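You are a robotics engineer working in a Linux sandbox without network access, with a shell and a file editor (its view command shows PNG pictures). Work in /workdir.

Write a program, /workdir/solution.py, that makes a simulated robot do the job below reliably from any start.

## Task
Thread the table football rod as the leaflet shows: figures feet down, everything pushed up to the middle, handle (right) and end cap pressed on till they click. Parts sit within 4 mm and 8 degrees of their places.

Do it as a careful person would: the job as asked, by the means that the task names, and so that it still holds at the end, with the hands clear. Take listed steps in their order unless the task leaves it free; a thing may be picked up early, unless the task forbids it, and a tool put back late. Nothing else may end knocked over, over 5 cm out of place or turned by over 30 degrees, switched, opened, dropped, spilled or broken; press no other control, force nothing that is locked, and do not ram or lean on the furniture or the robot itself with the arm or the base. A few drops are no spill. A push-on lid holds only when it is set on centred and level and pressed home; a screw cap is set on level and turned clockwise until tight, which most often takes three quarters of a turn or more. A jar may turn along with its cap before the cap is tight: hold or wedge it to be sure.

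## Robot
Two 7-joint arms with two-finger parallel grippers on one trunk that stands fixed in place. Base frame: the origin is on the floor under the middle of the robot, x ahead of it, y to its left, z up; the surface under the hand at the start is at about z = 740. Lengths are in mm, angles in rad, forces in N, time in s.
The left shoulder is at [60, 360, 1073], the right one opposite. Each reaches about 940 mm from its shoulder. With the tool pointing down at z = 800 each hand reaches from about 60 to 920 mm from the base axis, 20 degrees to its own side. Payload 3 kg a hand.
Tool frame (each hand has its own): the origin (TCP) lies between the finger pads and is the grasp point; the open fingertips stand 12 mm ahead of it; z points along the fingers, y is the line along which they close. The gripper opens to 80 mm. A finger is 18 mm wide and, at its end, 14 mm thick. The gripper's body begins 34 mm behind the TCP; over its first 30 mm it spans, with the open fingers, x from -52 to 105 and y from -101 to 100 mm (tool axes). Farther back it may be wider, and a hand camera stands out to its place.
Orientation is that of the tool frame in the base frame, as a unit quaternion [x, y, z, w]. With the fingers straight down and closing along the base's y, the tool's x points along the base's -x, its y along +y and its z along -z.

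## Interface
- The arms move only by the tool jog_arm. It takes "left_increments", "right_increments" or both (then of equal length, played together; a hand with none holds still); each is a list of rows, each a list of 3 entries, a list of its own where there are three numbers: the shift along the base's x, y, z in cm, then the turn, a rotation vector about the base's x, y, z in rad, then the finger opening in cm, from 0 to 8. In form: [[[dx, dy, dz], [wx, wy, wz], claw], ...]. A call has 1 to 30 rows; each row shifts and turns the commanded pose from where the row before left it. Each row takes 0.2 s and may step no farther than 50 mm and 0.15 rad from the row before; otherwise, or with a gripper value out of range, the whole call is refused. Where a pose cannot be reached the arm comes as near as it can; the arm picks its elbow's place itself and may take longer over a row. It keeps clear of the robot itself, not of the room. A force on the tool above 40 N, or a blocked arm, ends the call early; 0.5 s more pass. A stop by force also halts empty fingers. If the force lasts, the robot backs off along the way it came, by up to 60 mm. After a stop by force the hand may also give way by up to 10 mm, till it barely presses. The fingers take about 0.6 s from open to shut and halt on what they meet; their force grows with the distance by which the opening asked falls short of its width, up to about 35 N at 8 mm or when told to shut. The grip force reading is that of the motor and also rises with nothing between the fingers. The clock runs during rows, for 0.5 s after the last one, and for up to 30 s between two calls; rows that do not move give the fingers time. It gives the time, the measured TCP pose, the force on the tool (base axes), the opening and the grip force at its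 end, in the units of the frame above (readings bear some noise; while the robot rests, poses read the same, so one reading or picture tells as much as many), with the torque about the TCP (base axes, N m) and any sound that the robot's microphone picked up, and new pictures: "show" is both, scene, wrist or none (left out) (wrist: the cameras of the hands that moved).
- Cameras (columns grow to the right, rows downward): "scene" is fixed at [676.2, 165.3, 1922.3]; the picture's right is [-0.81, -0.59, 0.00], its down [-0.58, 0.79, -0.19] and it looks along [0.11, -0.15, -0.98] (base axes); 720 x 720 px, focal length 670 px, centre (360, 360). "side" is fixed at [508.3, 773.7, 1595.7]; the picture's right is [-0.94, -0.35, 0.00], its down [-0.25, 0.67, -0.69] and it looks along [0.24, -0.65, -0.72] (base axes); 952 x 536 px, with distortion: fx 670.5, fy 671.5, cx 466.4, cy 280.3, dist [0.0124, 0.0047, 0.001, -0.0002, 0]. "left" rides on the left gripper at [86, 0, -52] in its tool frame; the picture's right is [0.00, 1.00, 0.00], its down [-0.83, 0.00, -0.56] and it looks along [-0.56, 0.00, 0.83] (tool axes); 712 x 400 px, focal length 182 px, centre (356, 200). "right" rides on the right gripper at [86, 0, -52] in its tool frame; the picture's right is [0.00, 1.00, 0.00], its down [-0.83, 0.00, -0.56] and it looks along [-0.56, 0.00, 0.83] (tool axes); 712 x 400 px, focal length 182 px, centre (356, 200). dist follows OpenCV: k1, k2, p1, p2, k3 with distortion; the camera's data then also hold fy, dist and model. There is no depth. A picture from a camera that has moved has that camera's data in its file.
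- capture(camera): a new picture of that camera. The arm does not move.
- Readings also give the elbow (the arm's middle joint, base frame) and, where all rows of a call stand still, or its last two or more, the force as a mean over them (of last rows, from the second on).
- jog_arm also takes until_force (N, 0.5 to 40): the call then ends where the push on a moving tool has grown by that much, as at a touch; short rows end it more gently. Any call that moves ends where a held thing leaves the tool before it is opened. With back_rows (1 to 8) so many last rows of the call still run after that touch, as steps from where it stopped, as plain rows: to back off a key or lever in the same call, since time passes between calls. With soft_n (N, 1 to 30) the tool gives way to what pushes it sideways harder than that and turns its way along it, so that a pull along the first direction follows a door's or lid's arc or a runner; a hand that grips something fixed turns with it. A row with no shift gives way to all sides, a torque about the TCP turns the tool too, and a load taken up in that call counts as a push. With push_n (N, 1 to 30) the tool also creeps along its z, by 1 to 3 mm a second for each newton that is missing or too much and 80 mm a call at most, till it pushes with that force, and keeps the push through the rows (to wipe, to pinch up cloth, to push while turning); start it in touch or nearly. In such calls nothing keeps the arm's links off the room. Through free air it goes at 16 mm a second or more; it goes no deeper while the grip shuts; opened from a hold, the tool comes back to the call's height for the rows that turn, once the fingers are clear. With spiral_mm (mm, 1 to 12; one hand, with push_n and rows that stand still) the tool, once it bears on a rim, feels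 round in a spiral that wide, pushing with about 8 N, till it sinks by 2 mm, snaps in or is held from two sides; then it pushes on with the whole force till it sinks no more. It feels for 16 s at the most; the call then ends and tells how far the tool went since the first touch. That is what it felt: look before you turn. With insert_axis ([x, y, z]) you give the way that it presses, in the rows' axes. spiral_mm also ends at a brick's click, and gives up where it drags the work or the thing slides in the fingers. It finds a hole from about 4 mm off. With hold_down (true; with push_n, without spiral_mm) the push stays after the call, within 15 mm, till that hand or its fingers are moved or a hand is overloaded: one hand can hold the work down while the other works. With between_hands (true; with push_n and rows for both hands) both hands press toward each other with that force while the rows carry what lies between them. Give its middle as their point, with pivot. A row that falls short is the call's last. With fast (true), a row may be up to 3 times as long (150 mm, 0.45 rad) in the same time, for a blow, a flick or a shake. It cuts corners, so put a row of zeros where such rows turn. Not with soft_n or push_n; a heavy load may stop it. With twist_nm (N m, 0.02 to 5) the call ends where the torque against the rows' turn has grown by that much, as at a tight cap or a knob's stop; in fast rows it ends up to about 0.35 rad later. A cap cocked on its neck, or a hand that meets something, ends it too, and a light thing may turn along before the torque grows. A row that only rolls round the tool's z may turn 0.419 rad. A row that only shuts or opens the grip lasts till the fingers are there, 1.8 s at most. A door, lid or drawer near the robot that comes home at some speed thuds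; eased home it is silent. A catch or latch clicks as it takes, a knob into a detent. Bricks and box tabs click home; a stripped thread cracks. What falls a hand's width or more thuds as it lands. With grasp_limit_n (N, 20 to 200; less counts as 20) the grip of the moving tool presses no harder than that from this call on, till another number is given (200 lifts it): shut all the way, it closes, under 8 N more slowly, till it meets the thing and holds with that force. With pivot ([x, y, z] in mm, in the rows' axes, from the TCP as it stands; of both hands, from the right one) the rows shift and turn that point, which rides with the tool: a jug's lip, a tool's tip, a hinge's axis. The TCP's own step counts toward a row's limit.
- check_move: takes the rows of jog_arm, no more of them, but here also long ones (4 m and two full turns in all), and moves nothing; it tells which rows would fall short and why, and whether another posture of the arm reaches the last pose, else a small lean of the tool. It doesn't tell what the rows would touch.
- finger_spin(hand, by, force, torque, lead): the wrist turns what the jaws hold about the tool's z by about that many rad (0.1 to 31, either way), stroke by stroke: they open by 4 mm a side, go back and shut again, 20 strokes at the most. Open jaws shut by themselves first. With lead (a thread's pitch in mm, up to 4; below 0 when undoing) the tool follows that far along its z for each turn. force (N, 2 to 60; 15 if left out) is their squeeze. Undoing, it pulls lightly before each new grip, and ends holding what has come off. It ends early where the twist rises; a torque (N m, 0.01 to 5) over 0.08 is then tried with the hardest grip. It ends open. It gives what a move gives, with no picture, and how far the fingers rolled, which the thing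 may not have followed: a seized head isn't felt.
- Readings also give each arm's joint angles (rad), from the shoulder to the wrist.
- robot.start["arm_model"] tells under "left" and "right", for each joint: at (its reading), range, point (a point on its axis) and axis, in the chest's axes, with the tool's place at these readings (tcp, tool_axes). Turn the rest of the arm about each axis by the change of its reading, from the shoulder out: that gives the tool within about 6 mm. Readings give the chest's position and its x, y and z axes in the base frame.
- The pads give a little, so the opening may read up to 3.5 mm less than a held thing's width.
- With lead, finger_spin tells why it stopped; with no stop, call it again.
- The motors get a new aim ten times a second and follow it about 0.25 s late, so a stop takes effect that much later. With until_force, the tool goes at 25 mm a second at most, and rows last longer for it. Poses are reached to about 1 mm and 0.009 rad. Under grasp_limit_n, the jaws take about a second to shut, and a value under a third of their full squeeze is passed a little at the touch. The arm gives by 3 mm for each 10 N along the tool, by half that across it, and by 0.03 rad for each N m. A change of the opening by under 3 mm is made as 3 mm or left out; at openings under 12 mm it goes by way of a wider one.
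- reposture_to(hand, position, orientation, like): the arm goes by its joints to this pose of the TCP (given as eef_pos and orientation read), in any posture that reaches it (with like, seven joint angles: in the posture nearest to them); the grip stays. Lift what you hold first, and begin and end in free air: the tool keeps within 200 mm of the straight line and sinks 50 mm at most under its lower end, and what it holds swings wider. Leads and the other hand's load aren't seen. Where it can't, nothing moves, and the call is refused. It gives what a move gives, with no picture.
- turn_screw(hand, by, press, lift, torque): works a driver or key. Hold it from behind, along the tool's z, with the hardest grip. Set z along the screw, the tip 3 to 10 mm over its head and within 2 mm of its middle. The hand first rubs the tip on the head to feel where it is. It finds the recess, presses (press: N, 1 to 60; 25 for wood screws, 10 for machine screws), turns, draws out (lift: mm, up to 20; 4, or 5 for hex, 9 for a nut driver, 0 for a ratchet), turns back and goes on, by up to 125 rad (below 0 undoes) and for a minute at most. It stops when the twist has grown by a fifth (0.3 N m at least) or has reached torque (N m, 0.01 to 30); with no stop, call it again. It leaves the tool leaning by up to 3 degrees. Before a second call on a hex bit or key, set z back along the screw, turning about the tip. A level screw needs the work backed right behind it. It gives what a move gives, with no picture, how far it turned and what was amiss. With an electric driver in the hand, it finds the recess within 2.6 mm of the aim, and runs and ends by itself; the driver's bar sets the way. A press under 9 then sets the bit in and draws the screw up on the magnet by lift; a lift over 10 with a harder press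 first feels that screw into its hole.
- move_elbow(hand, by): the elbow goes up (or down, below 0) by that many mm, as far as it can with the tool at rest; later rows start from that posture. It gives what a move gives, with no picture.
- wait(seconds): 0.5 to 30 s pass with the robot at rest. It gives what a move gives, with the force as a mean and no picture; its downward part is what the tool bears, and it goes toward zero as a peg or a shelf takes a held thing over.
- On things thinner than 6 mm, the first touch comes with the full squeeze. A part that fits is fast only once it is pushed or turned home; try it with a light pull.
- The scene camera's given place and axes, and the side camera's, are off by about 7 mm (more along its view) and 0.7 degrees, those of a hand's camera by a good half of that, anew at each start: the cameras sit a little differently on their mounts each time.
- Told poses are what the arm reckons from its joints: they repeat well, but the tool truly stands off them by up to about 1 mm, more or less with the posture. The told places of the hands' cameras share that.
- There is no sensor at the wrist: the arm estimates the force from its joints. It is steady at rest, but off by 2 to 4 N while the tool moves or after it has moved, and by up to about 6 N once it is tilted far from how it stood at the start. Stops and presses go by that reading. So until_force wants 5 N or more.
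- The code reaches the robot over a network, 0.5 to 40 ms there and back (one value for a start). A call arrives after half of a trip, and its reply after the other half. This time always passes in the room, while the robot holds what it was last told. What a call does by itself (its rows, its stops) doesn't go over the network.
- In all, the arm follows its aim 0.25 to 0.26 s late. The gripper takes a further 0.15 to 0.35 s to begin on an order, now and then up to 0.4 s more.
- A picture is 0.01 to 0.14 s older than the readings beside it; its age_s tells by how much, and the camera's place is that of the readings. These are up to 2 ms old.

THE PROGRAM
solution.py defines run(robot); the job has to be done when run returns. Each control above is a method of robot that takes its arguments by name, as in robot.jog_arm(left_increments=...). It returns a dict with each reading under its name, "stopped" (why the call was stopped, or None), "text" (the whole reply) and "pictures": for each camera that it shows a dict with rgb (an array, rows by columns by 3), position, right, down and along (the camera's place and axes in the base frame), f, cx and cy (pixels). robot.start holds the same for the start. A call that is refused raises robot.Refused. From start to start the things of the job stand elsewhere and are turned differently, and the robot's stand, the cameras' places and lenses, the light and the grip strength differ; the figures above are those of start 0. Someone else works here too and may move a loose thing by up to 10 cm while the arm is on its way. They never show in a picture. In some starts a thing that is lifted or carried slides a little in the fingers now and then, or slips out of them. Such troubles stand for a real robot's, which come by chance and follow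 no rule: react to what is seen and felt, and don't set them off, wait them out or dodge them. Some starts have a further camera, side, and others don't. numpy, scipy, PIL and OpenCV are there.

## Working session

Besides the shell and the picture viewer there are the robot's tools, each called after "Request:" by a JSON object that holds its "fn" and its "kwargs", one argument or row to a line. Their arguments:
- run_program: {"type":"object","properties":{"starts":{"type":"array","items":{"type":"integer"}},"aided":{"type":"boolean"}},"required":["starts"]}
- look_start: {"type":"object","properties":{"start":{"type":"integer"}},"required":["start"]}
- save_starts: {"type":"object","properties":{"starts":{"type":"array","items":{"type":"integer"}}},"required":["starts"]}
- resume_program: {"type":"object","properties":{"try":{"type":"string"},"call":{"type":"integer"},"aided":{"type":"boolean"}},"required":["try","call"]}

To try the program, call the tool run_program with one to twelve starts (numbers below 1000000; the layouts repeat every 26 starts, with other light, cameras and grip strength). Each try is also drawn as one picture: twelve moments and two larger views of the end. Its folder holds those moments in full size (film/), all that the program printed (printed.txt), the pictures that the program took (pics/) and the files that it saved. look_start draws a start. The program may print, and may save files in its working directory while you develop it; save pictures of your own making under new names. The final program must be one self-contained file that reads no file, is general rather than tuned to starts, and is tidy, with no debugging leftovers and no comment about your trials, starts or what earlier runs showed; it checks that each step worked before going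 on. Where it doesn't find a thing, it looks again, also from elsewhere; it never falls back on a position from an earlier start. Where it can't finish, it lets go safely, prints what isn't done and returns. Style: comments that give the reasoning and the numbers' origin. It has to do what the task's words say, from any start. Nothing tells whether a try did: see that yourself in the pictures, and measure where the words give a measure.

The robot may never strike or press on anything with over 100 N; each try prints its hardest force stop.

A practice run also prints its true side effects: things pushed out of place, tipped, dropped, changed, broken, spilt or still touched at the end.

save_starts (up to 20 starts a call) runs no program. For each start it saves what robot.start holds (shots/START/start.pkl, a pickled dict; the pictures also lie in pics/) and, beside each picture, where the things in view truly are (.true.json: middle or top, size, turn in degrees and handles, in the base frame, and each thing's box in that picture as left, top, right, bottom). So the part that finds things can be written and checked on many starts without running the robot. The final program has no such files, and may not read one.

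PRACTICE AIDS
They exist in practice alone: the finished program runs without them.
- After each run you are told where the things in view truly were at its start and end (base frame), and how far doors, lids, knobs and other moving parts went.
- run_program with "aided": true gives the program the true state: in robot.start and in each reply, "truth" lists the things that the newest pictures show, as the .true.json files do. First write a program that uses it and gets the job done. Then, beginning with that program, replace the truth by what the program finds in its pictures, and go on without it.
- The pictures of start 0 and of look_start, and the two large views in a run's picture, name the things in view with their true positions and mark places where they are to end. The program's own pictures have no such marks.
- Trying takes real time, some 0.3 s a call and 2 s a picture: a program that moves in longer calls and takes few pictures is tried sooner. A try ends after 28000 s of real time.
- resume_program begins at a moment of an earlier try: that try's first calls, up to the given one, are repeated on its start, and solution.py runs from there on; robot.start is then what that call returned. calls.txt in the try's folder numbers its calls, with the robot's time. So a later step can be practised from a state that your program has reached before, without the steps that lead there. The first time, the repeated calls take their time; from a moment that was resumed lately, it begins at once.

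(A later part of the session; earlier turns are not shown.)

```bash
cd /workdir; cat src/p2_vision.py
```

```text
# ---------------------------------------------------------------- seeing

class View:
    """A hand camera's picture, with one map per colour: +1 where it is, -1 where it is not."""

    def __init__(self, picture, position, cast):
        self.position = position
        self.axes = np.array([picture['right'], picture['down'], picture['along']])
        self.focal = picture['f']
        self.middle = np.array([picture['cx'], picture['cy']])
        self.size = np.array(picture['rgb'].shape[1::-1])
        # Log ratios of the channels hardly change with the light. Less the camera's cast they
        # are about (0, 0) for grey, (.37, .31) for the table and (.22, .36) for a board.
        light, warm, yellow = self.split(picture['rgb'])
        warm, yellow = warm - cast[0], yellow - cast[1]
        self.channels = light, 2 * warm, 2 * yellow
        grey = (.33 - abs(warm) - abs(yellow)) / .15
        maps = {'red': (warm - yellow - .27) / .12,
                'yellow': np.minimum((yellow - warm - .3) / .12, warm / .1 + 1),
                'green': (-warm - .2) / .1}
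        wood = (np.max([grey, *maps.values()], axis=0) < -.5).astype(np.float32)
        # A grey thing is black or white by comparison with the wood round it.
        share = cv2.blur(wood, (81, 81))
        shade = light - (cv2.blur(light * wood, (81, 81)) + .01 * light.mean()) / (share + .01)
        rough = np.sqrt(cv2.blur((light - cv2.blur(light, (5, 5))) ** 2, (3, 3)))
        maps['black'] = np.minimum(grey + .5, (.8 - shade) / .3)
        maps['white'] = np.minimum(grey + .5, shade / .2 + .5)
        maps['steel'] = np.minimum(cv2.blur(np.clip(grey, -1, 1), (5, 5)) + .8, rough / .04 - 1.5)
        self.maps = {name: np.clip(values, -1, 1) for name, values in maps.items()}
        # A board is yellower than the table, which is most of the wood in a wide view.
        tan = cv2.GaussianBlur(yellow - 1.2 * warm, (0, 0), .8)
        table = np.percentile(tan[wood > 0], 30) if wood.any() else 0
        self.maps['board'] = np.clip((tan - table - .12) / .06, -1, 1) * wood

    @staticmethod
    def split(rgb):
        logs = np.log(cv2.GaussianBlur(rgb.astype(np.float32), (0, 0), .6) + 6)
        return logs[..., 1], logs[..., 0] - logs[..., 1], logs[..., 1] - logs[..., 2]

    def project(self, points):
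        seen = (points - self.position) @ self.axes.T
        return self.middle + self.focal * seen[..., :2] / np.maximum(seen[..., 2:], 5)

    def on_plane(self, pixels, height):
        """The points at this height that the pixels show."""
        rays = (pixels - self.middle) / self.focal @ self.axes[:2] + self.axes[2]
        return self.position + rays * (height - self.position[2]) / np.minimum(rays[..., 2:], -1e-3)

    def hide(self, solids):
        """Make the picture say nothing about the colour of what lies behind these solids."""
        for solid in solids:
            if ((solid - self.position) @ self.axes[2]).min() > 5:
                outline = cv2.convexHull(np.round(self.project(solid) - .5).astype(np.int32))
                for values in self.maps.values():
                    cv2.fillConvexPoly(values, outline, 0)
                    cv2.polylines(values, [outline], True, 0, 3)

    @staticmethod
    def sample(image, pixels):
        return map_coordinates(image, [pixels[..., 1] - .5, pixels[..., 0] - .5], order=1)

    def cover(self, shape, pose, colour):
        """The colour's sum over the shape's silhouette, and that silhouette's area in pixels."""
        solids = [self.project(pose.place(solid)) for solid in shape]
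        corners = np.vstack(solids)
        low = np.clip(np.floor(corners.min(0)).astype(int), 0, self.size - 1)
        high = np.clip(np.ceil(corners.max(0)).astype(int), low + 1, self.size)
        mask = np.zeros((high - low)[::-1] * 4, np.uint8)      # four times finer than the pixels
        for solid in solids:
            outline = cv2.convexHull(np.round((solid - low) * 64 - 8).astype(np.int32))
            cv2.fillConvexPoly(mask, outline, 255, cv2.LINE_8, 4)
        mask = cv2.resize(mask, tuple(high - low), interpolation=cv2.INTER_AREA) / np.float32(255)
        return (mask * self.maps[colour][low[1]:high[1], low[0]:high[0]]).sum(), mask.sum() + 1e-3

    def outline(self, shape, pose):
        """How sharply the picture changes across the solids' outlines, from 0 to 1."""
        points, normals, lengths = [], [], []
        for solid in shape:
            corners = cv2.convexHull(self.project(pose.place(solid)).astype(np.float32))[:, 0]
            sides = np.roll(corners, -1, 0) - corners
            length = np.linalg.norm(sides, axis=1) + 1e-6
            count = np.clip(np.ceil(length / 3), 1, 40).astype(int)
            side = np.repeat(np.arange(len(sides)), count)
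            share = (np.arange(len(side)) - (np.cumsum(count) - count)[side] + .5) / count[side]
            points.append(corners[side] + share[:, None] * sides[side])
            normals.append((sides[:, ::-1] * [1, -1] / length[:, None])[side])
            lengths.append((length / count)[side])
        points, normals = np.vstack(points), np.vstack(normals)
        pairs = np.stack([points + normals, points - normals])
        inside = ((pairs > 1) & (pairs < self.size - 1)).all(axis=(0, 2))
        step = np.linalg.norm([np.diff(self.sample(c, pairs), axis=0)[0] for c in self.channels], axis=0)
        return np.average(inside * step / (step + .3), weights=np.concatenate(lengths))


def camera_cast(picture):
    """The colour cast, read off the gripper's grey body in the picture's last rows."""
    return [np.median(channel[-8:, 200:-200]) for channel in View.split(picture['rgb'])[1:]]


def camera_mount(picture, tool, opening):
    """Where the camera truly sits in the tool's frame; its told place is several mm off.

    The dark pads meet the bright fingers along known edges: 9 mm behind the pad's face, from
    z = -3.5 to 12 and x = -9 to 9. The right place is the one that lays these on their picture.
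    """
    view = View(picture, np.array(picture['position']), (0, 0))
    share = np.linspace(.12, .88, 12)[:, None]
    edge = np.vstack([[9, 0, 12] - share * [0, 0, 15.5], [9, 0, -3.5] - share * [18, 0, 0]])

    def brightness(errors, depth):
        points = np.vstack([edge + side * (opening / 2 + depth) * Y for side in (-1, 1)])
        return view.sample(view.channels[0], view.project(tool.place(points) - errors[:, None]))

    best = np.zeros(3)
    for reach, step, across in (14, 1, 1), (1.6, .4, .7), (.4, .1, .7):
        # The error is larger along the view, where it also shows less.
        errors = best + grid(*[np.arange(-reach, reach + step / 2, step)] * 3) * [1, 1, 1.7] @ view.axes
        contrast = brightness(errors, 9 + across) - brightness(errors, 9 - across)
        best = errors[np.clip(contrast, -.2, .8).mean(1).argmax()]
    return tool.local(view.position + best)


def find_stand(view):
    """The stand's pose with x to the left, or None. It is the green thing of the right shape."""
    _, _, stats, middles = cv2.connectedComponentsWithStats((view.maps['green'] > 0).astype(np.uint8))
    best, top = None, .5
    for index in 1 + np.argsort(-stats[1:, cv2.CC_STAT_AREA])[:4]:
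        guess = Pose(view.on_plane(middles[index], TABLE + 60) - 60 * UP, upright(Y))
        change, _ = climb(lambda c: view.cover(STAND, guess.slid(*c), 'green')[0], (12, 12, 8))
        total, area = view.cover(STAND, guess.slid(*change), 'green')
        match = total / max(area, stats[index, cv2.CC_STAT_AREA], 500)
        if match > top:
            best, top = guess.slid(*change), match
    return best


def find_rod(view, stand):
    """The rod's frame with x to the left, or None: a sharp, shiny line through the stand's head."""
    shape = HALF_ROD + [-HALF_ROD[0]]
    guess = stand.shifted(ROD_HEIGHT * UP)

    def score(change):
        pose = guess.slid(change[0], 0, change[1])
        total, area = view.cover(shape, pose, 'steel')
        return view.outline(shape, pose) + .2 * total / area

    start = max(grid((-6., 0, 6), np.arange(-25, 25, .7)), key=score)
    change, top = climb(score, (2, .3), start)
    return guess.slid(change[0], 0, change[1]) if top > .4 else None


def find_board(view, rod):
    """The pose of the board on the rod frame's side of the stand, or None."""
    cell, best, top = 4, None, 0
    steps = np.arange(-400, 400, cell)
    points = np.stack([*np.meshgrid(steps, steps), np.zeros((len(steps),) * 2)], -1)
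    middle = level(rod.place([200, 0, 0])) - 100 * X + BOARD_TOP * UP
    inner, outer = [tuple((2 * BOARD_HALF + rim).astype(int) // cell) for rim in (0, 30)]
    for degrees in range(-45, 46, 3):
        frame = Pose(middle, turn(UP, degrees) @ upright(rod.axes[:, 0]))
        places = frame.place(points)
        flat = view.sample(view.maps['board'], view.project(places))
        # Board colour inside and table all round, so that two boards in line are kept apart.
        match = (2 * cv2.boxFilter(flat, -1, inner, normalize=False)
                 - cv2.boxFilter(flat, -1, outer, normalize=False))
        match[rod.local(places)[..., 0] < 40] = 0
        if match.max() > top:
            best, top = Pose(places.reshape(-1, 3)[match.argmax()], frame.axes), match.max()
    if best is None:
        return None
    change, _ = climb(lambda c: view.cover(BOARD, best.slid(*c), 'board')[0], (3, 3, 1))
    total, area = view.cover(BOARD, best.slid(*change), 'board')
    return best.slid(*change) if total > .35 * area else None


def edges(view, kind, pose):
    """A part's shape with the circles of the end face that the camera sees."""
    side = np.sign(pose.local(view.position)[0])
    if kind is BALL or (kind.name in DEPTH and side > 0):
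        return kind.shape
    face = side * kind.length / 2
    return kind.shape + [lathe((face, BORE / 2)), lathe((face, kind.width / 2))]


def looks_right(view, kind, pose):
    """Whether the picture shows the part in this pose.

    Where a part is, its outline's sharpness is about .6 and its colour's share about .8; bare
    wood gives .2 and -1. A washer has less colour, for its bore and for the shade on its face.
    """
    total, area = view.cover(kind.shape, pose, kind.colour)
    return view.outline(kind.shape, pose) > .4 and total / area > (-.2 if kind is WASHER else .25)


def likeness(view, kind, pose, area):
    """How well the picture shows the part in this pose, where it should fill that many pixels."""
    score = view.cover(kind.shape, pose, kind.colour)[0] / area + view.outline(kind.shape, pose)
    # The bore's rim counts as far as it faces the camera. It tells which way a part is turned.
    facing = unit(pose.local(view.position))[0]
    if kind is not BALL and (facing < 0 or kind.name not in DEPTH):
        rim = lathe((np.sign(facing) * kind.length / 2, BORE / 2))
        score += .6 * abs(facing) * (view.outline([rim], pose) - .3)
    return score


def fit_resting(views, kind, guess, scales):
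    """Slide a part over its support till it lies on its pictures. Scales: x, y and degrees."""
    areas = [view.cover(kind.shape, guess, kind.colour)[1] for view in views]

    def score(change):
        pose = guess.slid(*change)
        return sum(view.cover(kind.shape, pose, kind.colour)[0] / area + view.outline(kind.shape, pose)
                   for view, area in zip(views, areas))

    return guess.slid(*climb(score, scales)[0])


def sightings(view, kind, room, ways):
    """Patches of the part's colour, the likeliest first: (score, poses that would explain it)."""
    pixels = np.stack(np.meshgrid(*map(np.arange, view.size)), -1) + .5
    mask = (cv2.blur(view.maps[kind.colour], (3, 3)) > 0) & room.on_table(view.on_plane(pixels, TABLE + 10))
    mask = cv2.morphologyEx(mask.astype(np.uint8), cv2.MORPH_CLOSE, np.ones((3, 3)))
    _, _, stats, middles = cv2.connectedComponentsWithStats(mask)
    middle, found = middle_of(kind), []
    for index in 1 + np.argsort(-stats[1:, cv2.CC_STAT_AREA])[:8]:
        size, options = stats[index, cv2.CC_STAT_AREA], []
        for way in ways:
            rise = way.place(middle)[2]
            support = room.support(view.on_plane(middles[index], TABLE + 4 + rise))
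            point = view.on_plane(middles[index], support + rise)
            start = Pose(point - way.axes @ middle, way.axes)
            area = view.cover(kind.shape, start, kind.colour)[1]
            if not .15 < size / area < 8:
                continue

            def score(pose):
                return likeness(view, kind, pose, max(size, view.cover(kind.shape, pose, kind.colour)[1]))

            # A part whose ends differ is tried both ways round, since the two look much alike.
            ends_differ = kind.name in DEPTH or kind is FIGURE
            guess = max((start.swung(point, turn(UP, yaw)) for yaw in range(0, 180, 15)), key=score)
            for guess in [guess, guess.swung(point, turn(UP, 180))][:1 + ends_differ]:
                change, top = climb(lambda c: score(guess.slid(*c)), (4, 4, 8), rounds=4)
                options.append((top, guess.slid(*change)))
        if options:
            options.sort(key=lambda option: -option[0])
            found.append((options[0][0], [pose for _, pose in options]))
    return sorted(found, key=lambda sighting: -sighting[0])


def fit_loose(views, kind, guesses):
    """A fallen part's pose from several pictures. It may be propped on a cradle or a board's edge."""
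    areas = [np.median([view.cover(kind.shape, guess, kind.colour)[1] for guess in guesses]) for view in views]
    corners = np.vstack(kind.shape)

    def moved(guess, change):
        middle, along = guess.place(middle_of(kind)), min(guess.axes.T[[0, 2]], key=lambda axis: abs(axis[2]))
        tilt = Rotation.from_rotvec(upright(along)[:, :2] @ np.radians(change[4:])).as_matrix()
        pose = guess.swung(middle, turn(UP, change[3]) @ tilt)
        # A tilt keeps the lowest point on the support, and a rise keeps the place in the first picture.
        rise = change[2] + guess.place(corners)[:, 2].min() - pose.place(corners)[:, 2].min()
        sight = views[0].position - middle
        return pose.shifted(level(change[:3]) + rise * sight / sight[2])

    def fit(guess, start, scale, rounds):
        def score(change):
            # Lying flat is likelier, so a tilt or a rise has to show clearly.
            doubt = .004 * abs(change[2]) + .002 * np.linalg.norm(change[4:])
            pose = moved(guess, change)
            return np.mean([likeness(view, kind, pose, area) for view, area in zip(views, areas)]) - doubt
        return *climb(score, scale * np.array([1, 1, 1, 3, 4, 4]), start, rounds), guess

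    starts = [(0, 0, 0, 0, *tilt) for tilt in ((0, 0), (0, 18), (0, -18), (30, 0), (-30, 0))]
    rough = sorted((fit(guess, start, 4, 2) for guess in guesses for start in starts), key=lambda r: -r[1])
    change, top, guess = max((fit(guess, change, 2, 3) for change, _, guess in rough[:3]), key=lambda r: r[1])
    return moved(guess, change), top


def fit_held_figure(view, tool, guess):
    """A held figure's pose. It can only have moved in the pads' plane: two shifts and a turn."""
    shape = edges(view, FIGURE, guess)
    down = unit(tool.axes[2, [0, 2]]) * -1

    def moved(change):
        along, across = change[1] * down, change[0] * down[::-1] * [1, -1]
        shift = tool.axes[:, [0, 2]] @ (along + across)
        return guess.swung(tool.at, turn(tool.axes[:, 1], change[2])).shifted(shift)

    area = view.cover(FIGURE.shape, guess, 'red')[1]

    def colour(change):
        return view.cover(FIGURE.shape, moved(change), 'red')[0] / area

    def outline(change):
        # Small moves are likelier, which settles what a single view leaves open.
        return view.outline(shape, moved(change)) - .01 * np.linalg.norm(change / [2, 8, 4])

    # The colour finds it from afar. Shade takes the colour away, so the outline has the last word.
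    starts = sorted(grid((-8., 0, 8), np.arange(-4, 37, 4), np.arange(-30, 31, 10)), key=colour)[-3:]
    starts = [climb(lambda c: colour(c) + outline(c), (2, 2, 4), start)[0] for start in starts]
    changes = [climb(outline, (1, 1, 2), start)[0] for start in [np.zeros(3), *starts]]
    return moved(max(changes, key=lambda c: outline(c) + .2 * colour(c)))
```

```bash
cd /workdir; cat src/p3_hand.py src/p4_grips.py
```

```text
# ---------------------------------------------------------------- moving

TIPS = 12.4     # fingertips ahead of the TCP
PAD = 9         # half a finger's width


def hand_boxes(opening):
    """The hand as boxes (low corner, high corner) in the tool's frame.

    All but the fingers are 5 mm larger than they are, since they must never touch anything.
    """
    gap = opening / 2
    boxes = [((-31, -105, -125), (31, 105, -29)),       # body
             ((-57, -27, -100), (110, 27, -29)),        # camera and its counterpart
             ((-60, -60, -260), (60, 60, -125))]        # wrist
    for side in -1, 1:
        for thick, front, rear in (14, TIPS, -8), (26, -8, -34):
            ys = sorted([side * gap, side * (gap + thick)])
            boxes.append(((-PAD, ys[0], rear), (PAD, ys[1], front)))
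    return boxes


class Hand:
    """One arm with its gripper and camera."""

    def __init__(self, robot, side):
        self.robot, self.side = robot, side
        self.casts = [camera_cast(robot.start['pictures'][side])]
        self.mount = None
        self.clicked = False
        self.read(robot.start)
        self.aim, self.opening = self.pose, self.width      # what the arm was last told

    def read(self, reply):
        axes = Rotation.from_quat(reply[self.side + '_orientation']).as_matrix()
        self.pose = Pose(np.array(reply[self.side + '_eef_pos']), axes)
        self.force = np.array(reply[self.side + '_contact_force'])
        self.width = reply[self.side + '_gripper_width']
        self.clicked |= any(word in str(reply.get('heard')) for word in ('snap', 'click'))

    def rows(self, poses):
        claw = float(np.clip(self.opening / 10, 0, 8))
        return {self.side + '_increments': [
            [list((end.at - start.at) / 10), list(turn_between(start.axes, end.axes)), claw]
            for start, end in zip(poses, poses[1:])]}

    def move(self, *way, step=40, turning=7.5, wait=0, rest=0, **options):
        """Go through the poses in straight lines. True if until_force ended the move.

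        A row goes step mm and turning degrees at most. Wait and rest are still rows before and after.
        """
        poses = [self.aim] * (1 + wait)
        for index, goal in enumerate(way, 1):
            start = poses[-1]
            count = int(np.ceil(max(np.linalg.norm(goal.at - start.at) / step,
                                    degrees_between(start.axes, goal.axes) / turning, 1)))
            poses += [start.towards(goal, row / count) for row in range(1, count + 1)]
            poses += [goal] * (rest if index == len(way) else 1)    # a still row keeps a corner sharp
        for first in range(0, len(poses) - 1, 30):
            batch = poses[first:first + 31]
            reply = self.robot.jog_arm(**self.rows(batch), **options)
            self.read(reply)
            stopped = reply['stopped']
            if not stopped:
                self.aim = batch[-1]
            elif 'as much as was asked' in stopped:
                # The arm's aim is then on the line, as far on as the tool got.
                shift = batch[-1].at - batch[0].at
                share = (self.pose.at - batch[0].at) @ shift / max(shift @ shift, 1e-6)
                self.aim = batch[0].towards(batch[-1], share)
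                return True
            else:
                self.aim = self.pose
                raise (Jolt if 'passed its limit' in stopped else Trouble)(stopped)
        return False

    def touch(self, goal, force, step=4):
        """Go towards the pose until something stays in the way. True if something did.

        The force estimate jumps now and then, so a stop counts when a second try gets no farther.
        """
        last = None
        for _ in range(12):
            with suppress(Jolt):
                if not self.move(goal, step=step, until_force=force):
                    return False
            if last is not None and np.linalg.norm(self.pose.at - last) < 1:
                break
            last = self.pose.at
        return True

    def grip(self, opening, **options):
        self.opening = opening
        try:
            self.move(self.aim, rest=2, **options)
        except Jolt:    # which halts the fingers too
            self.move(self.aim, rest=2, **options)

    def settle(self):
        """At rest in free air: count further moves from where the tool really is."""
        self.aim = self.pose

    def relax(self):
        """In contact: aim at where the tool really is, so that it stops pushing."""
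        self.move(self.pose, step=5)

    def reaches(self, *way):
        try:
            return 'short' not in self.robot.check_move(**self.rows([self.aim, *way]))['text']
        except self.robot.Refused:
            return False

    def look(self):
        """A picture from the hand at rest. The first must be taken with the fingers open and empty."""
        picture = self.robot.capture(camera=self.side)['pictures'][self.side]
        if self.mount is None:
            self.mount = camera_mount(picture, self.pose, self.width)
        self.casts.append(camera_cast(picture))
        return View(picture, self.pose.place(self.mount), np.median(self.casts, axis=0))


# ---------------------------------------------------------------- what is where

def cloud(shape):
    """Points about 6 mm apart that fill the shape."""
    points = []
    for solid in shape:
        inner = grid(*[np.linspace(low, high, 2 * int((high - low) / 12) + 3)
                       for low, high in zip(solid.min(0), solid.max(0))])
        faces = ConvexHull(solid).equations
        points += [solid, inner[(inner @ faces[:, :3].T + faces[:, 3] < .3).all(1)]]
    return np.vstack(points)


def clearance(tool, boxes, points):
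    """The least distance from boxes that ride on the tool to the points or to the table."""
    lows, highs = np.array(boxes, float).transpose(1, 0, 2)
    up = tool.axes[2]
    least = tool.at[2] + np.minimum(lows * up, highs * up).sum(1).min() - TABLE
    local = tool.local(points)
    local = local[((local > lows.min(0) - 30) & (local < highs.max(0) + 30)).all(1)][:, None]
    if len(local):
        gaps = np.maximum(np.maximum(lows - local, local - highs), 0)
        least = min(least, np.sqrt((gaps ** 2).sum(2).min()))
    return least


class Part:
    """Its state is 'cradle', 'loose' (lying elsewhere), 'lost', 'held', 'rod' or 'home'."""

    def __init__(self, kind, cradle, seat):
        self.kind = kind
        self.cradle = cradle        # its pose on the board
        self.seat = seat            # distance of its inner face from the rod's middle when home
        self.state, self.pose = 'cradle', None
        self.views = []             # the picture from above that a loose part was found in
        self.cloud = cloud(kind.shape)


class Room:
    """All that the hands have to keep clear of."""

    def __init__(self):
        self.stand = self.rod = self.dish = None
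        self.halves = []
        self.rod_shape = [lathe((-ROD_HALF, ROD_RADIUS), (ROD_HALF, ROD_RADIUS)),
                          lathe((-COLLAR, 11), (COLLAR, 11))]
        self.clouds = {'rod': cloud(self.rod_shape), 'stand': cloud(STAND), 'dish': cloud(DISH)}

    def parts(self, without=None):
        """The parts whose place is known, outside the hands."""
        return [part for half in self.halves for part in half.parts
                if part.pose and part.state not in ('held', 'lost') and part is not without]

    def obstacles(self, without=None):
        points = [np.zeros((0, 3))]
        points += [getattr(self, name).place(cloud) for name, cloud in self.clouds.items() if getattr(self, name)]
        points += [half.board.place(half.board_cloud) for half in self.halves if half.board]
        points += [part.pose.place(part.cloud) for part in self.parts(without)]
        if self.rod:
            # The leaflets lean back at 52 degrees, from 55 mm behind the rod or behind a stray part.
            foot = max([55] + [20 - self.rod.local(part.pose.at)[1] for part in self.parts()])
            points.append(self.stand.place(grid(np.arange(-600, 600, 10), np.arange(0, 280, 10))
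                                           @ [X, [0, -.62, .79]] - foot * Y))
        return np.vstack(points)

    def solids(self, without=None):
        """The known things that could be taken for a part in a picture."""
        things = [(self.rod, self.rod_shape), (self.stand, STAND), (self.dish, [BALL.shape[0] + 22 * UP])]
        things += [(part.pose, part.kind.shape) for part in self.parts(without)]
        return [pose.place(solid) for pose, shape in things if pose for solid in shape]

    def on_table(self, points, margin=0):
        """Whether points lie over the table, up to where the arms' reach ends behind the rod."""
        along, near = np.moveaxis(self.rod.local(points), -1, 0)[:2]
        return (abs(along) < TABLE_HALF - margin) & (near < TABLE_EDGE - margin) & (near > -120)

    def support(self, point):
        """The height of the table or board under the point."""
        over = any((abs(half.board.local(point)[:2]) < BOARD_HALF).all() for half in self.halves if half.board)
        return BOARD_TOP if over else TABLE


# ---------------------------------------------------------------- ways to take a part

WIDE = downward(-X)     # the camera on the robot's side of the hand sees the table's whole width
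HOVER = 62              # from this far behind its grip a part is seen well ahead of the fingers
GAP = 10                # between a carried part and the rod's tip
FLIP = np.diag([1., -1, -1])
PAD_MIDDLE = 4.5        # ahead of the TCP

# The tool's pose, the part's pose once the pads have lined it up, the width between the pads,
# the opening to come with, and a cost: the degrees by which it all strays from an easy grip.
Grip = namedtuple('Grip', 'tool part width opening cost')


def heading(axes):
    """Degrees by which the wrist is turned from WIDE. It turns about 130 either way."""
    return np.degrees(np.arctan2(axes[0, 1], axes[1, 1]))


def holds(kind, pose):
    """Where pads can close on a resting part: (point, normal of the two faces, width, cost)."""
    bore = pose.axes[:, 0]
    across = [unit(np.cross(UP, bore))] if abs(bore[2]) < .98 else [
        unit(np.cross(turn(UP, degrees) @ X, bore)) for degrees in range(0, 180, 15)]
    if kind is FIGURE:
        # By hub or chest from front and back, or by its sides far enough from the bore to pass the rod.
        front = pose.axes[:, 1]
        places = [(0 * UP, front, 26, 0), (-22 * UP, front, 20, 15), (-25 * UP, bore, 22, 0), (-46 * UP, bore, 17, 25)]
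    elif abs(bore[2]) > .7:         # standing on an end: near the top
        top = np.sign(bore[2]) * (kind.hold if kind is BEARING else max(kind.length / 2 - 9, 0))
        places = [(top * X, normal, kind.width, 0) for normal in across]
    elif kind.length > 50:
        places = [(along * X, *across, kind.width, abs(along - kind.hold) / 4) for along in (-35, -15, 0, 15, 35)]
    else:                           # across, or else by its ends
        alongs = {kind.hold, -kind.hold} if kind is BEARING else [kind.hold]
        places = [(along * X, *across, kind.width, 0) for along in alongs] + [(0 * X, bore, kind.length, 10)]
    return [(pose.place(point), side * normal, width, cost + 40 * abs(normal[2]))
            for point, normal, width, cost in places for side in (1, -1) if abs(normal[2]) < .72]


def grips(kind, pose):
    """All grips on a resting part, with level pads and the part in their middle."""
    # A long part may also be taken askew, and the closing pads turn it.
    skews = (0, -20, 20, -40, 40) if kind.length > 50 or kind is FIGURE else (0,)
    for point, normal, width, cost in holds(kind, pose):
        for skew in skews:
            closing, angle = turn(UP, skew) @ unit(level(normal)), np.radians(abs(skew))
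            lined_up = pose.swung(point, turn_onto(normal, closing))
            opening = width / np.cos(angle) + 2 * PAD * np.tan(angle) + 14 * abs(normal[2])
            for pitch, play in grid((0, 12, 24, -12, -22, -32, -40), (16, 9)):
                axes = downward(np.cross(UP, closing), pitch)
                if abs(heading(axes)) < 130:
                    yield Grip(Pose(point, axes).back(PAD_MIDDLE), lined_up, width, opening + play,
                               cost + abs(pitch) / 2 + 1.5 * abs(skew) + 16 - play + abs(heading(axes)) / 30)


def fitted(grip, points, own):
    """The grip with the fingers as deep as there is room, or None.

    Own are the part's points, which only the rest of the hand has to keep clear of.
    """
    boxes, down = hand_boxes(grip.opening), -grip.tool.axes[2]
    # From the pads' middle to the lowest place of their front edge.
    lowest = np.array([np.clip(down[0] * 25, -PAD, PAD), 0, TIPS - PAD_MIDDLE])
    for share, margin in (0, 1.5), (.3, 1.5), (.5, 1.5), (.7, 1), (.87, 0):
        tool = grip.tool.shifted(grip.tool.axes @ lowest * -share)
        if clearance(tool, boxes, points) > margin and clearance(tool, boxes[:3], own) > 0:
            free = all(clearance(tool.back(way), boxes, points) > 2 for way in (12, 25, 45, HOVER))
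            return grip._replace(tool=tool) if free else None
    return None


def seatings(kind, in_hand, outward):
    """How a held part may be turned on the rod, as (cost, its axes in the rod's frame).

    The hand must come from above or from beyond the tip, never from the rod's side of the part.
    """
    for flip in [SAME] if kind.name in DEPTH else [SAME, turn(UP, 180)]:
        tool = flip @ in_hand.axes.T
        back = -tool[:, 2]
        pitch = np.degrees(np.arcsin(np.clip(back[0], -1, 1)))
        if -25 < pitch < 80:
            for lean in 0, 20, 35, 50:
                axes = turn(X, np.degrees(np.arctan2(back[1], back[2])) - outward * lean) @ flip
                camera_inward = (axes @ in_hand.axes.T)[0, 0] < -.1
                if kind is not FIGURE or axes[2, 2] > -.75:     # feet up, it would not swing down
                    yield abs(pitch) / 2 + lean / 3 + 25 * camera_inward, axes
```

```bash
cd /workdir; sed -n 1,400p src/p5_job.py
```

```text
# ---------------------------------------------------------------- the job

class Half:
    """One hand, with its board and its half of the rod. Outward is +1 on the left, -1 on the right."""

    def __init__(self, robot, room, side, outward, last):
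        self.hand, self.room, self.outward = Hand(robot, side), room, outward
        self.rod = None         # at the rod's middle, x along this half
        self.board = self.board_home = None
        # The part in the fingers, the grip that took it, and its pose in the tool's frame.
        self.held = self.grip = self.in_hand = None
        self.reach = {}
        self.seating = SAME     # the axes that it is to have in the rod's frame
        self.parts, seat = [], COLLAR
        points = [grid(*[np.linspace(-half, half, int(half / 3)) for half in BOARD_HALF], [0])]
        for kind, along, across in ORDER + [(last, *LAST_CRADLE)]:
            cradle = resting_poses(kind)[0].shifted([along, -outward * across, 0])
            self.parts.append(Part(kind, cradle, ROD_HALF - DEPTH[kind.name] if kind is last else seat))
            points.append(cloud(cradle_shape(kind)) + level(cradle.at))
            seat += kind.length
        self.board_cloud = np.vstack(points)
        room.halves.append(self)

    def note(self, *what):
        pass

    # ------------------------------------------------------------ getting about

    def boxes(self):
        """The hand with its load."""
        load = [self.in_hand.place(solid) for solid in self.held.kind.shape] if self.held else []
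        return (hand_boxes(max(self.hand.opening, self.hand.width))
                + [(solid.min(0), solid.max(0)) for solid in load])

    def first_free(self, ways, margin):
        """The first of the ways that keeps the margin all along, without repeated poses."""
        boxes, points = self.boxes(), self.room.obstacles()

        def steps(first, second):
            return np.linalg.norm(second.at - first.at) / 8 + degrees_between(first.axes, second.axes) / 3.5

        for way in ways:
            way = way[:1] + [pose for before, pose in zip(way, way[1:]) if steps(before, pose) > .01]
            if all(clearance(first.towards(second, share), boxes, points) > margin
                   for first, second in zip(way, way[1:])
                   for share in np.linspace(0, 1, int(steps(first, second)) + 2)):
                return way
        return None

    @staticmethod
    def turned_via(first, last):
        """A pose between two that are turned so far apart that the wrist must go by way of WIDE."""
        far = abs(heading(first.axes) - heading(last.axes)) > 150
        return [Pose((first.at + last.at) / 2, WIDE)] if far else []

    def route(self, goal):
        """The lowest way to the pose that keeps clear: up, along and across the rod, down."""
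        start, boxes, points = self.hand.aim, self.boxes(), self.room.obstacles()
        margin = min(8, clearance(start, boxes, points) - 1, clearance(goal, boxes, points) - 1)

        def ways():
            lowest = max(start.at[2], goal.at[2])
            for height in [lowest, *[h for h in TABLE + np.arange(130, 330, 20) if h > lowest + 5]]:
                first, last = start.at_height(height), goal.at_height(height)
                yield [start, first, *self.turned_via(first, last), last, goal]
                # Under the rod, the hand has to go in and out from the robot's side.
                for aside in 40, 90:
                    out, back_in = start.shifted(-aside * X), goal.shifted(-aside * X)
                    for lead, tail in ([start, out], [goal]), ([start], [back_in, goal]):
                        first, last = lead[-1].at_height(height), tail[0].at_height(height)
                        yield [*lead, first, *self.turned_via(first, last), last, *tail]

        way = self.first_free(ways(), max(margin, 0))
        if way is None:
            # The hand stands nearer to something than it should: leave upward, and come from high up.
            first, last = start.at_height(TABLE + 300), goal.at_height(TABLE + 300)
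            way = self.first_free([[first, *self.turned_via(first, last), last, goal]], 0)
        if way is None:
            raise Trouble('there is no free way')
        return way[1:] if len(way) > 1 and way[0] is start else way

    def travel(self, goal, opening=None):
        hand = self.hand
        if opening is not None:
            hand.opening = opening
        hand.move(*self.route(goal), step=30 if self.held else 40, rest=1)
        self.arrive(goal)

    def arrive(self, goal):
        self.hand.settle()
        if np.linalg.norm(self.hand.pose.at - goal.at) > 12:
            raise Trouble('the arm did not get there')

    def carry(self, goal):
        """Take the held part to the rod's tip so that it has little to fall, and nothing to hit.

        It goes low, down the free lane of the board. It crosses to the rod only beyond the tip,
        since the hand could not get at a part that lay under the rod.
        """
        hand, start = self.hand, self.hand.aim
        along, aside = self.rod.local(start.at)[:2]
        beyond = max(self.rod.local(goal.at)[0], ROD_HALF + 40)
        lane = aside
        if self.room.support(start.at) > TABLE and any(part.state == 'cradle' for part in self.parts):
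            lane = self.rod.local(self.board.place(self.board.local(start.at) * X))[1]

        def ways():
            for height in start.at[2] + np.arange(16, 200, 8):
                first = Pose(self.rod.place([along, lane, 0]), start.axes).at_height(height)
                corner = Pose(self.rod.place([beyond, lane, 0]), goal.axes).at_height(height)
                last = Pose(self.rod.place([beyond, self.outward * 45, 0]), goal.axes)
                last = last.at_height(max(height, goal.at[2]))
                for rise in [], [corner.at_height(last.at[2])]:
                    yield [start.at_height(height), first, *self.turned_via(first, corner), corner, *rise, last, goal]

        way = self.first_free(ways(), 4)
        if way is None:
            return self.travel(goal)
        hand.move(start.shifted(8 * UP), *way, step=30)
        self.arrive(goal)

    def park(self):
        self.travel(Pose(np.array([450, self.outward * 420, TABLE + 310]), WIDE))

    def overview(self, x, y, height):
        self.travel(Pose(np.array([x, y, TABLE + height]), WIDE), 80)
        return self.hand.look()

    # ------------------------------------------------------------ the rod

    def survey_room(self):
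        """Find the stand, the rod, both boards and the dish from high over the table."""
        room = self.room
        for x, y in (700, 0), (720, 120), (680, -120), (740, -40), (640, 60):
            view = self.overview(x, y, 310)
            stand = find_stand(view)
            rod = stand and find_rod(view, stand)
            if rod:
                room.rod, room.stand = rod, rod.at_height(TABLE)
                for half in room.halves:
                    half.rod = Pose(rod.at, upright(half.outward * rod.axes[:, 0]))
                    half.set_board(find_board(view, half.rod))
                return
        raise Trouble('the rod was not found')

    def find_dish(self, view):
        view.hide(self.hand_solids() + self.room.solids())
        for _, [pose] in sightings(view, BALL, self.room, [Pose(22 * UP, SAME)]):
            if self.off_rod(pose.at) > 0 and self.room.support(pose.at) == TABLE and looks_right(view, BALL, pose):
                self.room.dish = Pose(pose.at, SAME).at_height(TABLE)
                return

    def hand_solids(self):
        return [self.hand.pose.place(box(*zip(low, high))) for low, high in hand_boxes(self.hand.width)[3:]]

    def over_rod(self, distance, height=0):
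        return Pose(self.rod.place([distance, 0, height]), self.rod.axes @ FLIP)

    def off_rod(self, point):
        """How far the point lies from the rod, on the robot's side."""
        return self.outward * self.rod.local(point)[1]

    def feel_rod(self):
        """Measure this half of the rod by touch, which also takes out this arm's own errors."""
        hand, points = self.hand, []
        for distance in 240, 375:
            self.travel(self.over_rod(distance, 55), 50)
            if hand.touch(self.over_rod(distance, 0), 8):
                raise Trouble('something lies on the rod')
            hand.grip(0, grasp_limit_n=20)      # the arm gives way until the rod is between the pads
            if abs(hand.width - 2 * ROD_RADIUS) > 2:
                raise Trouble('the rod is not where it was seen')
            points.append(hand.pose.at)
            hand.relax()
            hand.grip(40)
            hand.move(hand.aim.back(45))
        along = upright(points[1] - points[0])
        self.rod = Pose(level(points[1]) - 375 * along[:, 0] + self.rod.at[2] * UP, along)

        hand.grip(0, grasp_limit_n=200)
        if not hand.touch(self.over_rod(375, 8), 5):
            raise Trouble('the top of the rod was not felt')
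        self.rod = self.rod.at_height(hand.pose.at[2] - TIPS - ROD_RADIUS)
        hand.move(self.over_rod(375, 40))
        self.travel(self.over_rod(ROD_HALF + PAD + 25, -2))
        if not hand.touch(self.over_rod(ROD_HALF + PAD - 20, -2), 5):
            raise Trouble("the rod's tip was not felt")
        self.rod = self.rod.shifted((self.rod.local(hand.pose.at)[0] - PAD - ROD_HALF) * along[:, 0])
        hand.move(self.over_rod(ROD_HALF + PAD + 20, 20))
        self.room.rod = Pose(self.rod.at, upright(self.outward * along[:, 0]))

    # ------------------------------------------------------------ the board

    def set_board(self, board):
        if board:
            self.board = board
            for part in self.parts:
                if part.state == 'cradle':
                    part.pose = board.times(part.cradle)

    def survey_board(self):
        middle = self.board.at if self.board else self.rod.place([220, 0, 0]) - 140 * X
        for back, aside, height in (25, 0, 210), (0, 80, 260), (50, -80, 300):
            view = self.overview(middle[0] - back, middle[1] + aside, height)
            board = find_board(view, self.rod)
            if board:
                self.set_board(board)
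                self.board_home = self.board_home or board
                return view
        raise Trouble('the board was not found')

    def drag_board(self, goal):
        """Press the open fingertips on the lane between the cradles, and slide the board along."""
        hand, board = self.hand, self.board
        goal = goal.shifted(7 * unit(goal.at - board.at))   # the arm lags the pull by this much
        press = Pose(np.array([-10, 7 * self.outward, TIPS]), downward(self.outward * Y, 6))
        self.travel(board.times(press).shifted(30 * UP), 80)
        if not hand.touch(board.times(press).shifted(-8 * UP), 6):
            raise Trouble('the board was not felt')
        start, end = hand.aim, goal.times(press).at_height(hand.aim.at[2])
        with suppress(Jolt):    # it has to be one call of at most 30 rows, for the press to last
            hand.move(end, step=max(6, np.linalg.norm(end.at - start.at) / 25),
                      turning=max(1.4, degrees_between(start.axes, end.axes) / 25), wait=4, push_n=24)
        hand.settle()
        hand.move(hand.aim.shifted(45 * UP), step=15, rest=2)
        hand.settle()
        self.set_board(goal)

    def draw_board_out(self):
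        """Draw the board from under the rod, until the hand fits between its parts and the rod.

        The hand is 105 mm wide to each side and a threaded part 17.5, so the far row of cradles
        must be 124 mm from the rod. Returns the last view of the board.
        """
        for _ in range(4):
            view = self.survey_board()
            if all(self.off_rod(part.pose.at) > 124 for part in self.parts if part.state == 'cradle'):
                return view
            way = LAST_CRADLE[1] + 138 - self.off_rod(self.board.at)
            self.drag_board(Pose(self.board.at + way * self.outward * self.rod.axes[:, 1], self.rod.axes))
        raise Trouble('the board does not come out from under the rod')

    def put_board_back(self):
        """Push the board back to its place, with the open fingertips at its near edge."""
        hand = self.hand
        edge = Pose(np.array([0, self.outward * (BOARD_HALF[1] + PAD), TIPS - 5.5]), downward(self.outward * Y))
        for _ in range(4):
            self.survey_board()
            board, home = self.board, self.board_home
            if np.linalg.norm(home.at - board.at) < 25 and degrees_between(board.axes, home.axes) < 15:
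                return
            start, end = board.times(edge), board.towards(home, .93).times(edge)
            behind = start.shifted(10 * start.axes[:, 0])
            self.travel(behind.back(30), 80)
            if hand.touch(behind, 6):
                hand.move(hand.aim.back(1.5))
            for pose in start, end:
                if hand.touch(pose.at_height(hand.aim.at[2]), 15):      # sliding takes about 4 N
                    break
            hand.move(hand.aim.shifted(6 * hand.aim.axes[:, 0]).back(35))
        raise Trouble('the board is not back in its place')

    # ------------------------------------------------------------ looking for a part

    def look_down_on(self, point, shift):
        """A picture from about this far aside of straight above the point, or None."""
        hand, points = self.hand, self.room.obstacles()
        for nearer, height in (0, 130), (0, 165), (40, 165), (0, 200), (60, 200), (120, 200):
            for axes in WIDE, downward(self.outward * Y):
                camera = level(point) + [shift[0] - nearer, shift[1], TABLE + height]
                tool = Pose(camera - axes @ hand.mount, axes)
                # The rod must not stand between the camera and the point.
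                past_rod = camera + (point - camera) * (height - ROD_HEIGHT) / height
                hidden = abs(self.off_rod(past_rod)) < 18 and self.rod.local(past_rod)[0] < ROD_HALF + 10
                if not hidden and clearance(tool, hand_boxes(80), points) > 10 and hand.reaches(tool):
                    with suppress(Trouble):
                        self.travel(tool, 80)
                    view = hand.look()
                    view.hide(self.hand_solids() + self.room.solids())
                    return view
        return None

    def search_table(self, part, view):
        """Look closely at what may be the part in the view. True if it was."""
        kind, room, ways = part.kind, self.room, resting_poses(part.kind)
        view.hide(self.hand_solids() + room.solids())
        for score, (seen, *_) in sightings(view, kind, room, ways)[:3]:
            self.note('sighting', part, seen, score)
            above = score > .3 and self.look_down_on(seen.at, (0, 0))
            near = [poses for _, poses in (sightings(above, kind, room, ways) if above else [])
                    if np.linalg.norm(poses[0].at - seen.at) < 60]
            if not near:
                continue
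            middle = near[0][0].place(middle_of(kind))
            views = [above, *filter(None, [self.look_down_on(middle, (-50, aside)) for aside in (80, -80)])]
            pose, top = fit_loose(views, kind, near[0])
            self.note('close', part, pose, top, [looks_right(view, kind, pose) for view in views])
            if np.mean([looks_right(view, kind, pose) for view in views]) >= .5:
                part.state, part.pose, part.views = 'loose', pose, [above]
                cradle = self.board.times(part.cradle)
                lined_up = pose.axes[:, 0] @ cradle.axes[:, 0]
                if kind.name not in DEPTH:
                    lined_up = abs(lined_up)
                if kind is FIGURE:
                    lined_up = min(lined_up, pose.axes[2, 2])
                if np.linalg.norm(pose.at - cradle.at) < 6 and lined_up > .98:
                    part.state, part.pose = 'cradle', Pose(level(pose.at) + cradle.at[2] * UP, cradle.axes)
                return True
        return False

    def on_rod(self, kind, distance, seating=SAME):
        """The pose of a part on the rod with its inner face this far from the middle."""
        return self.rod.times(Pose((distance + kind.length / 2) * X, seating))

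    def distance(self, part):
        return self.rod.local(part.pose.at)[0] - part.kind.length / 2

    def see_on_rod(self, part, near):
        """Look for the part along the rod from above this distance. True if it is there."""
        kind, view = part.kind, None
        spot = self.over_rod(min(near + kind.length / 2, ROD_HALF + 10), HOVER)
        if np.linalg.norm(self.hand.pose.at - spot.at) > 55:
            self.travel(spot, 50)
        view = self.hand.look()

        def pose(change):
            return self.on_rod(kind, change[0], turn(X, change[1]))

        def score(change):
            total, area = view.cover(kind.shape, pose(change), kind.colour)
            return view.outline(kind.shape, pose(change)) + .3 * total / area

        distances = np.arange(max(part.seat - 2, near - 90), min(near + 60, ROD_HALF - min(kind.length / 2, 15)), 2)
        start = max(grid(distances, (-24, -12, 0, 12, 24) if kind is FIGURE else (0,)), key=score)
        change, top = climb(score, (1, 4 if kind is FIGURE else 0), start)
        self.note('seen', part, change[0] - part.seat, change[0] - near, change[1], top)
        if top < .45:
            return False
        self.set_on_rod(part, *change)
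        return True

    def set_on_rod(self, part, distance, swing=0):
        """Note the part's place on the rod, and that of those which it has pushed along."""
        part.state, part.pose = 'rod', self.on_rod(part.kind, distance, turn(X, swing))
        for earlier in self.parts[:self.parts.index(part)][::-1]:
            distance = max(min(self.distance(earlier), distance - earlier.kind.length), earlier.seat)
            earlier.pose = self.on_rod(earlier.kind, distance)

    def search(self, part):
        """Find a part that is not where it should be: on the rod, the board or the table."""
        last = self.rod.local(part.pose.at)
        near = np.clip(last[0] - part.kind.length / 2, part.seat, ROD_HALF - part.kind.length / 2)
        if abs(last[1]) < 30 and self.see_on_rod(part, near):
            return
        if self.search_table(part, self.draw_board_out()):
            return
        for along, aside, height in (470, 130, 230), (200, 120, 260), (500, 50, 260), (0, 150, 260), (-300, 150, 300):
            x, y = self.rod.place([along, self.outward * aside, 0])[:2]
            if self.hand.reaches(Pose(np.array([x, y, TABLE + height]), WIDE)):
                if self.search_table(part, self.overview(x, y, height)):
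                    return
        if not any(self.see_on_rod(part, near) for near in np.arange(ROD_HALF - 60, part.seat, -120)):
            raise Stuck(f'the {part.kind.name} is not to be found')

    # ------------------------------------------------------------ taking and putting down

    def usual_grip(self, part):
        """From above, camera outward, the fingertips 2.5 mm over the cradles' 4 mm rails."""
        kind = part.kind
        point = part.pose.place(kind.hold * X)
        height = point[2] + 4 if kind is FIGURE else BOARD_TOP + 6.5 + TIPS
        return Grip(Pose(point, downward(part.pose.axes[:, 0])).at_height(height), part.pose,
                    kind.width, kind.width + 16, 0)

    @staticmethod
    def first_distance(kind):
        """From here on a part stays on the rod by itself, and a finger finds the rod under it."""
        return ROD_HALF - DEPTH[kind.name] + 3 if kind.name in DEPTH else ROD_HALF - kind.length / 2 - 20

    def first_stage(self, kind, in_hand, seating):
        """The tool's poses before the rod's tip, and with the part just far enough on to stay."""
        return [self.on_rod(kind, distance, seating).times(in_hand.inverse())
                for distance in (ROD_HALF + GAP, self.first_distance(kind))]

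    def in_reach(self, pose):
        """Whether the arm gets to the pose from a neutral one. Near poses share their answer."""
        key = (*np.round(pose.at / 8), *np.round(pose.axes.ravel() * 15))
        if key not in self.reach:
            neutral = Pose(self.rod.place([300, self.outward * 170, 100]), WIDE)
            self.reach[key] = abs(heading(pose.axes)) < 130 and self.hand.reaches(neutral, pose)
        return self.reach[key]

    def threading_grip(self, part, pose):
        """The easiest grip on the part in this pose that can also thread it: (grip, seating) or None."""
        kind, options = part.kind, []
        points, own = self.room.obstacles(without=part), pose.place(part.cloud)
        for grip in grips(kind, pose):
            in_hand = grip.tool.inverse().times(grip.part)
```

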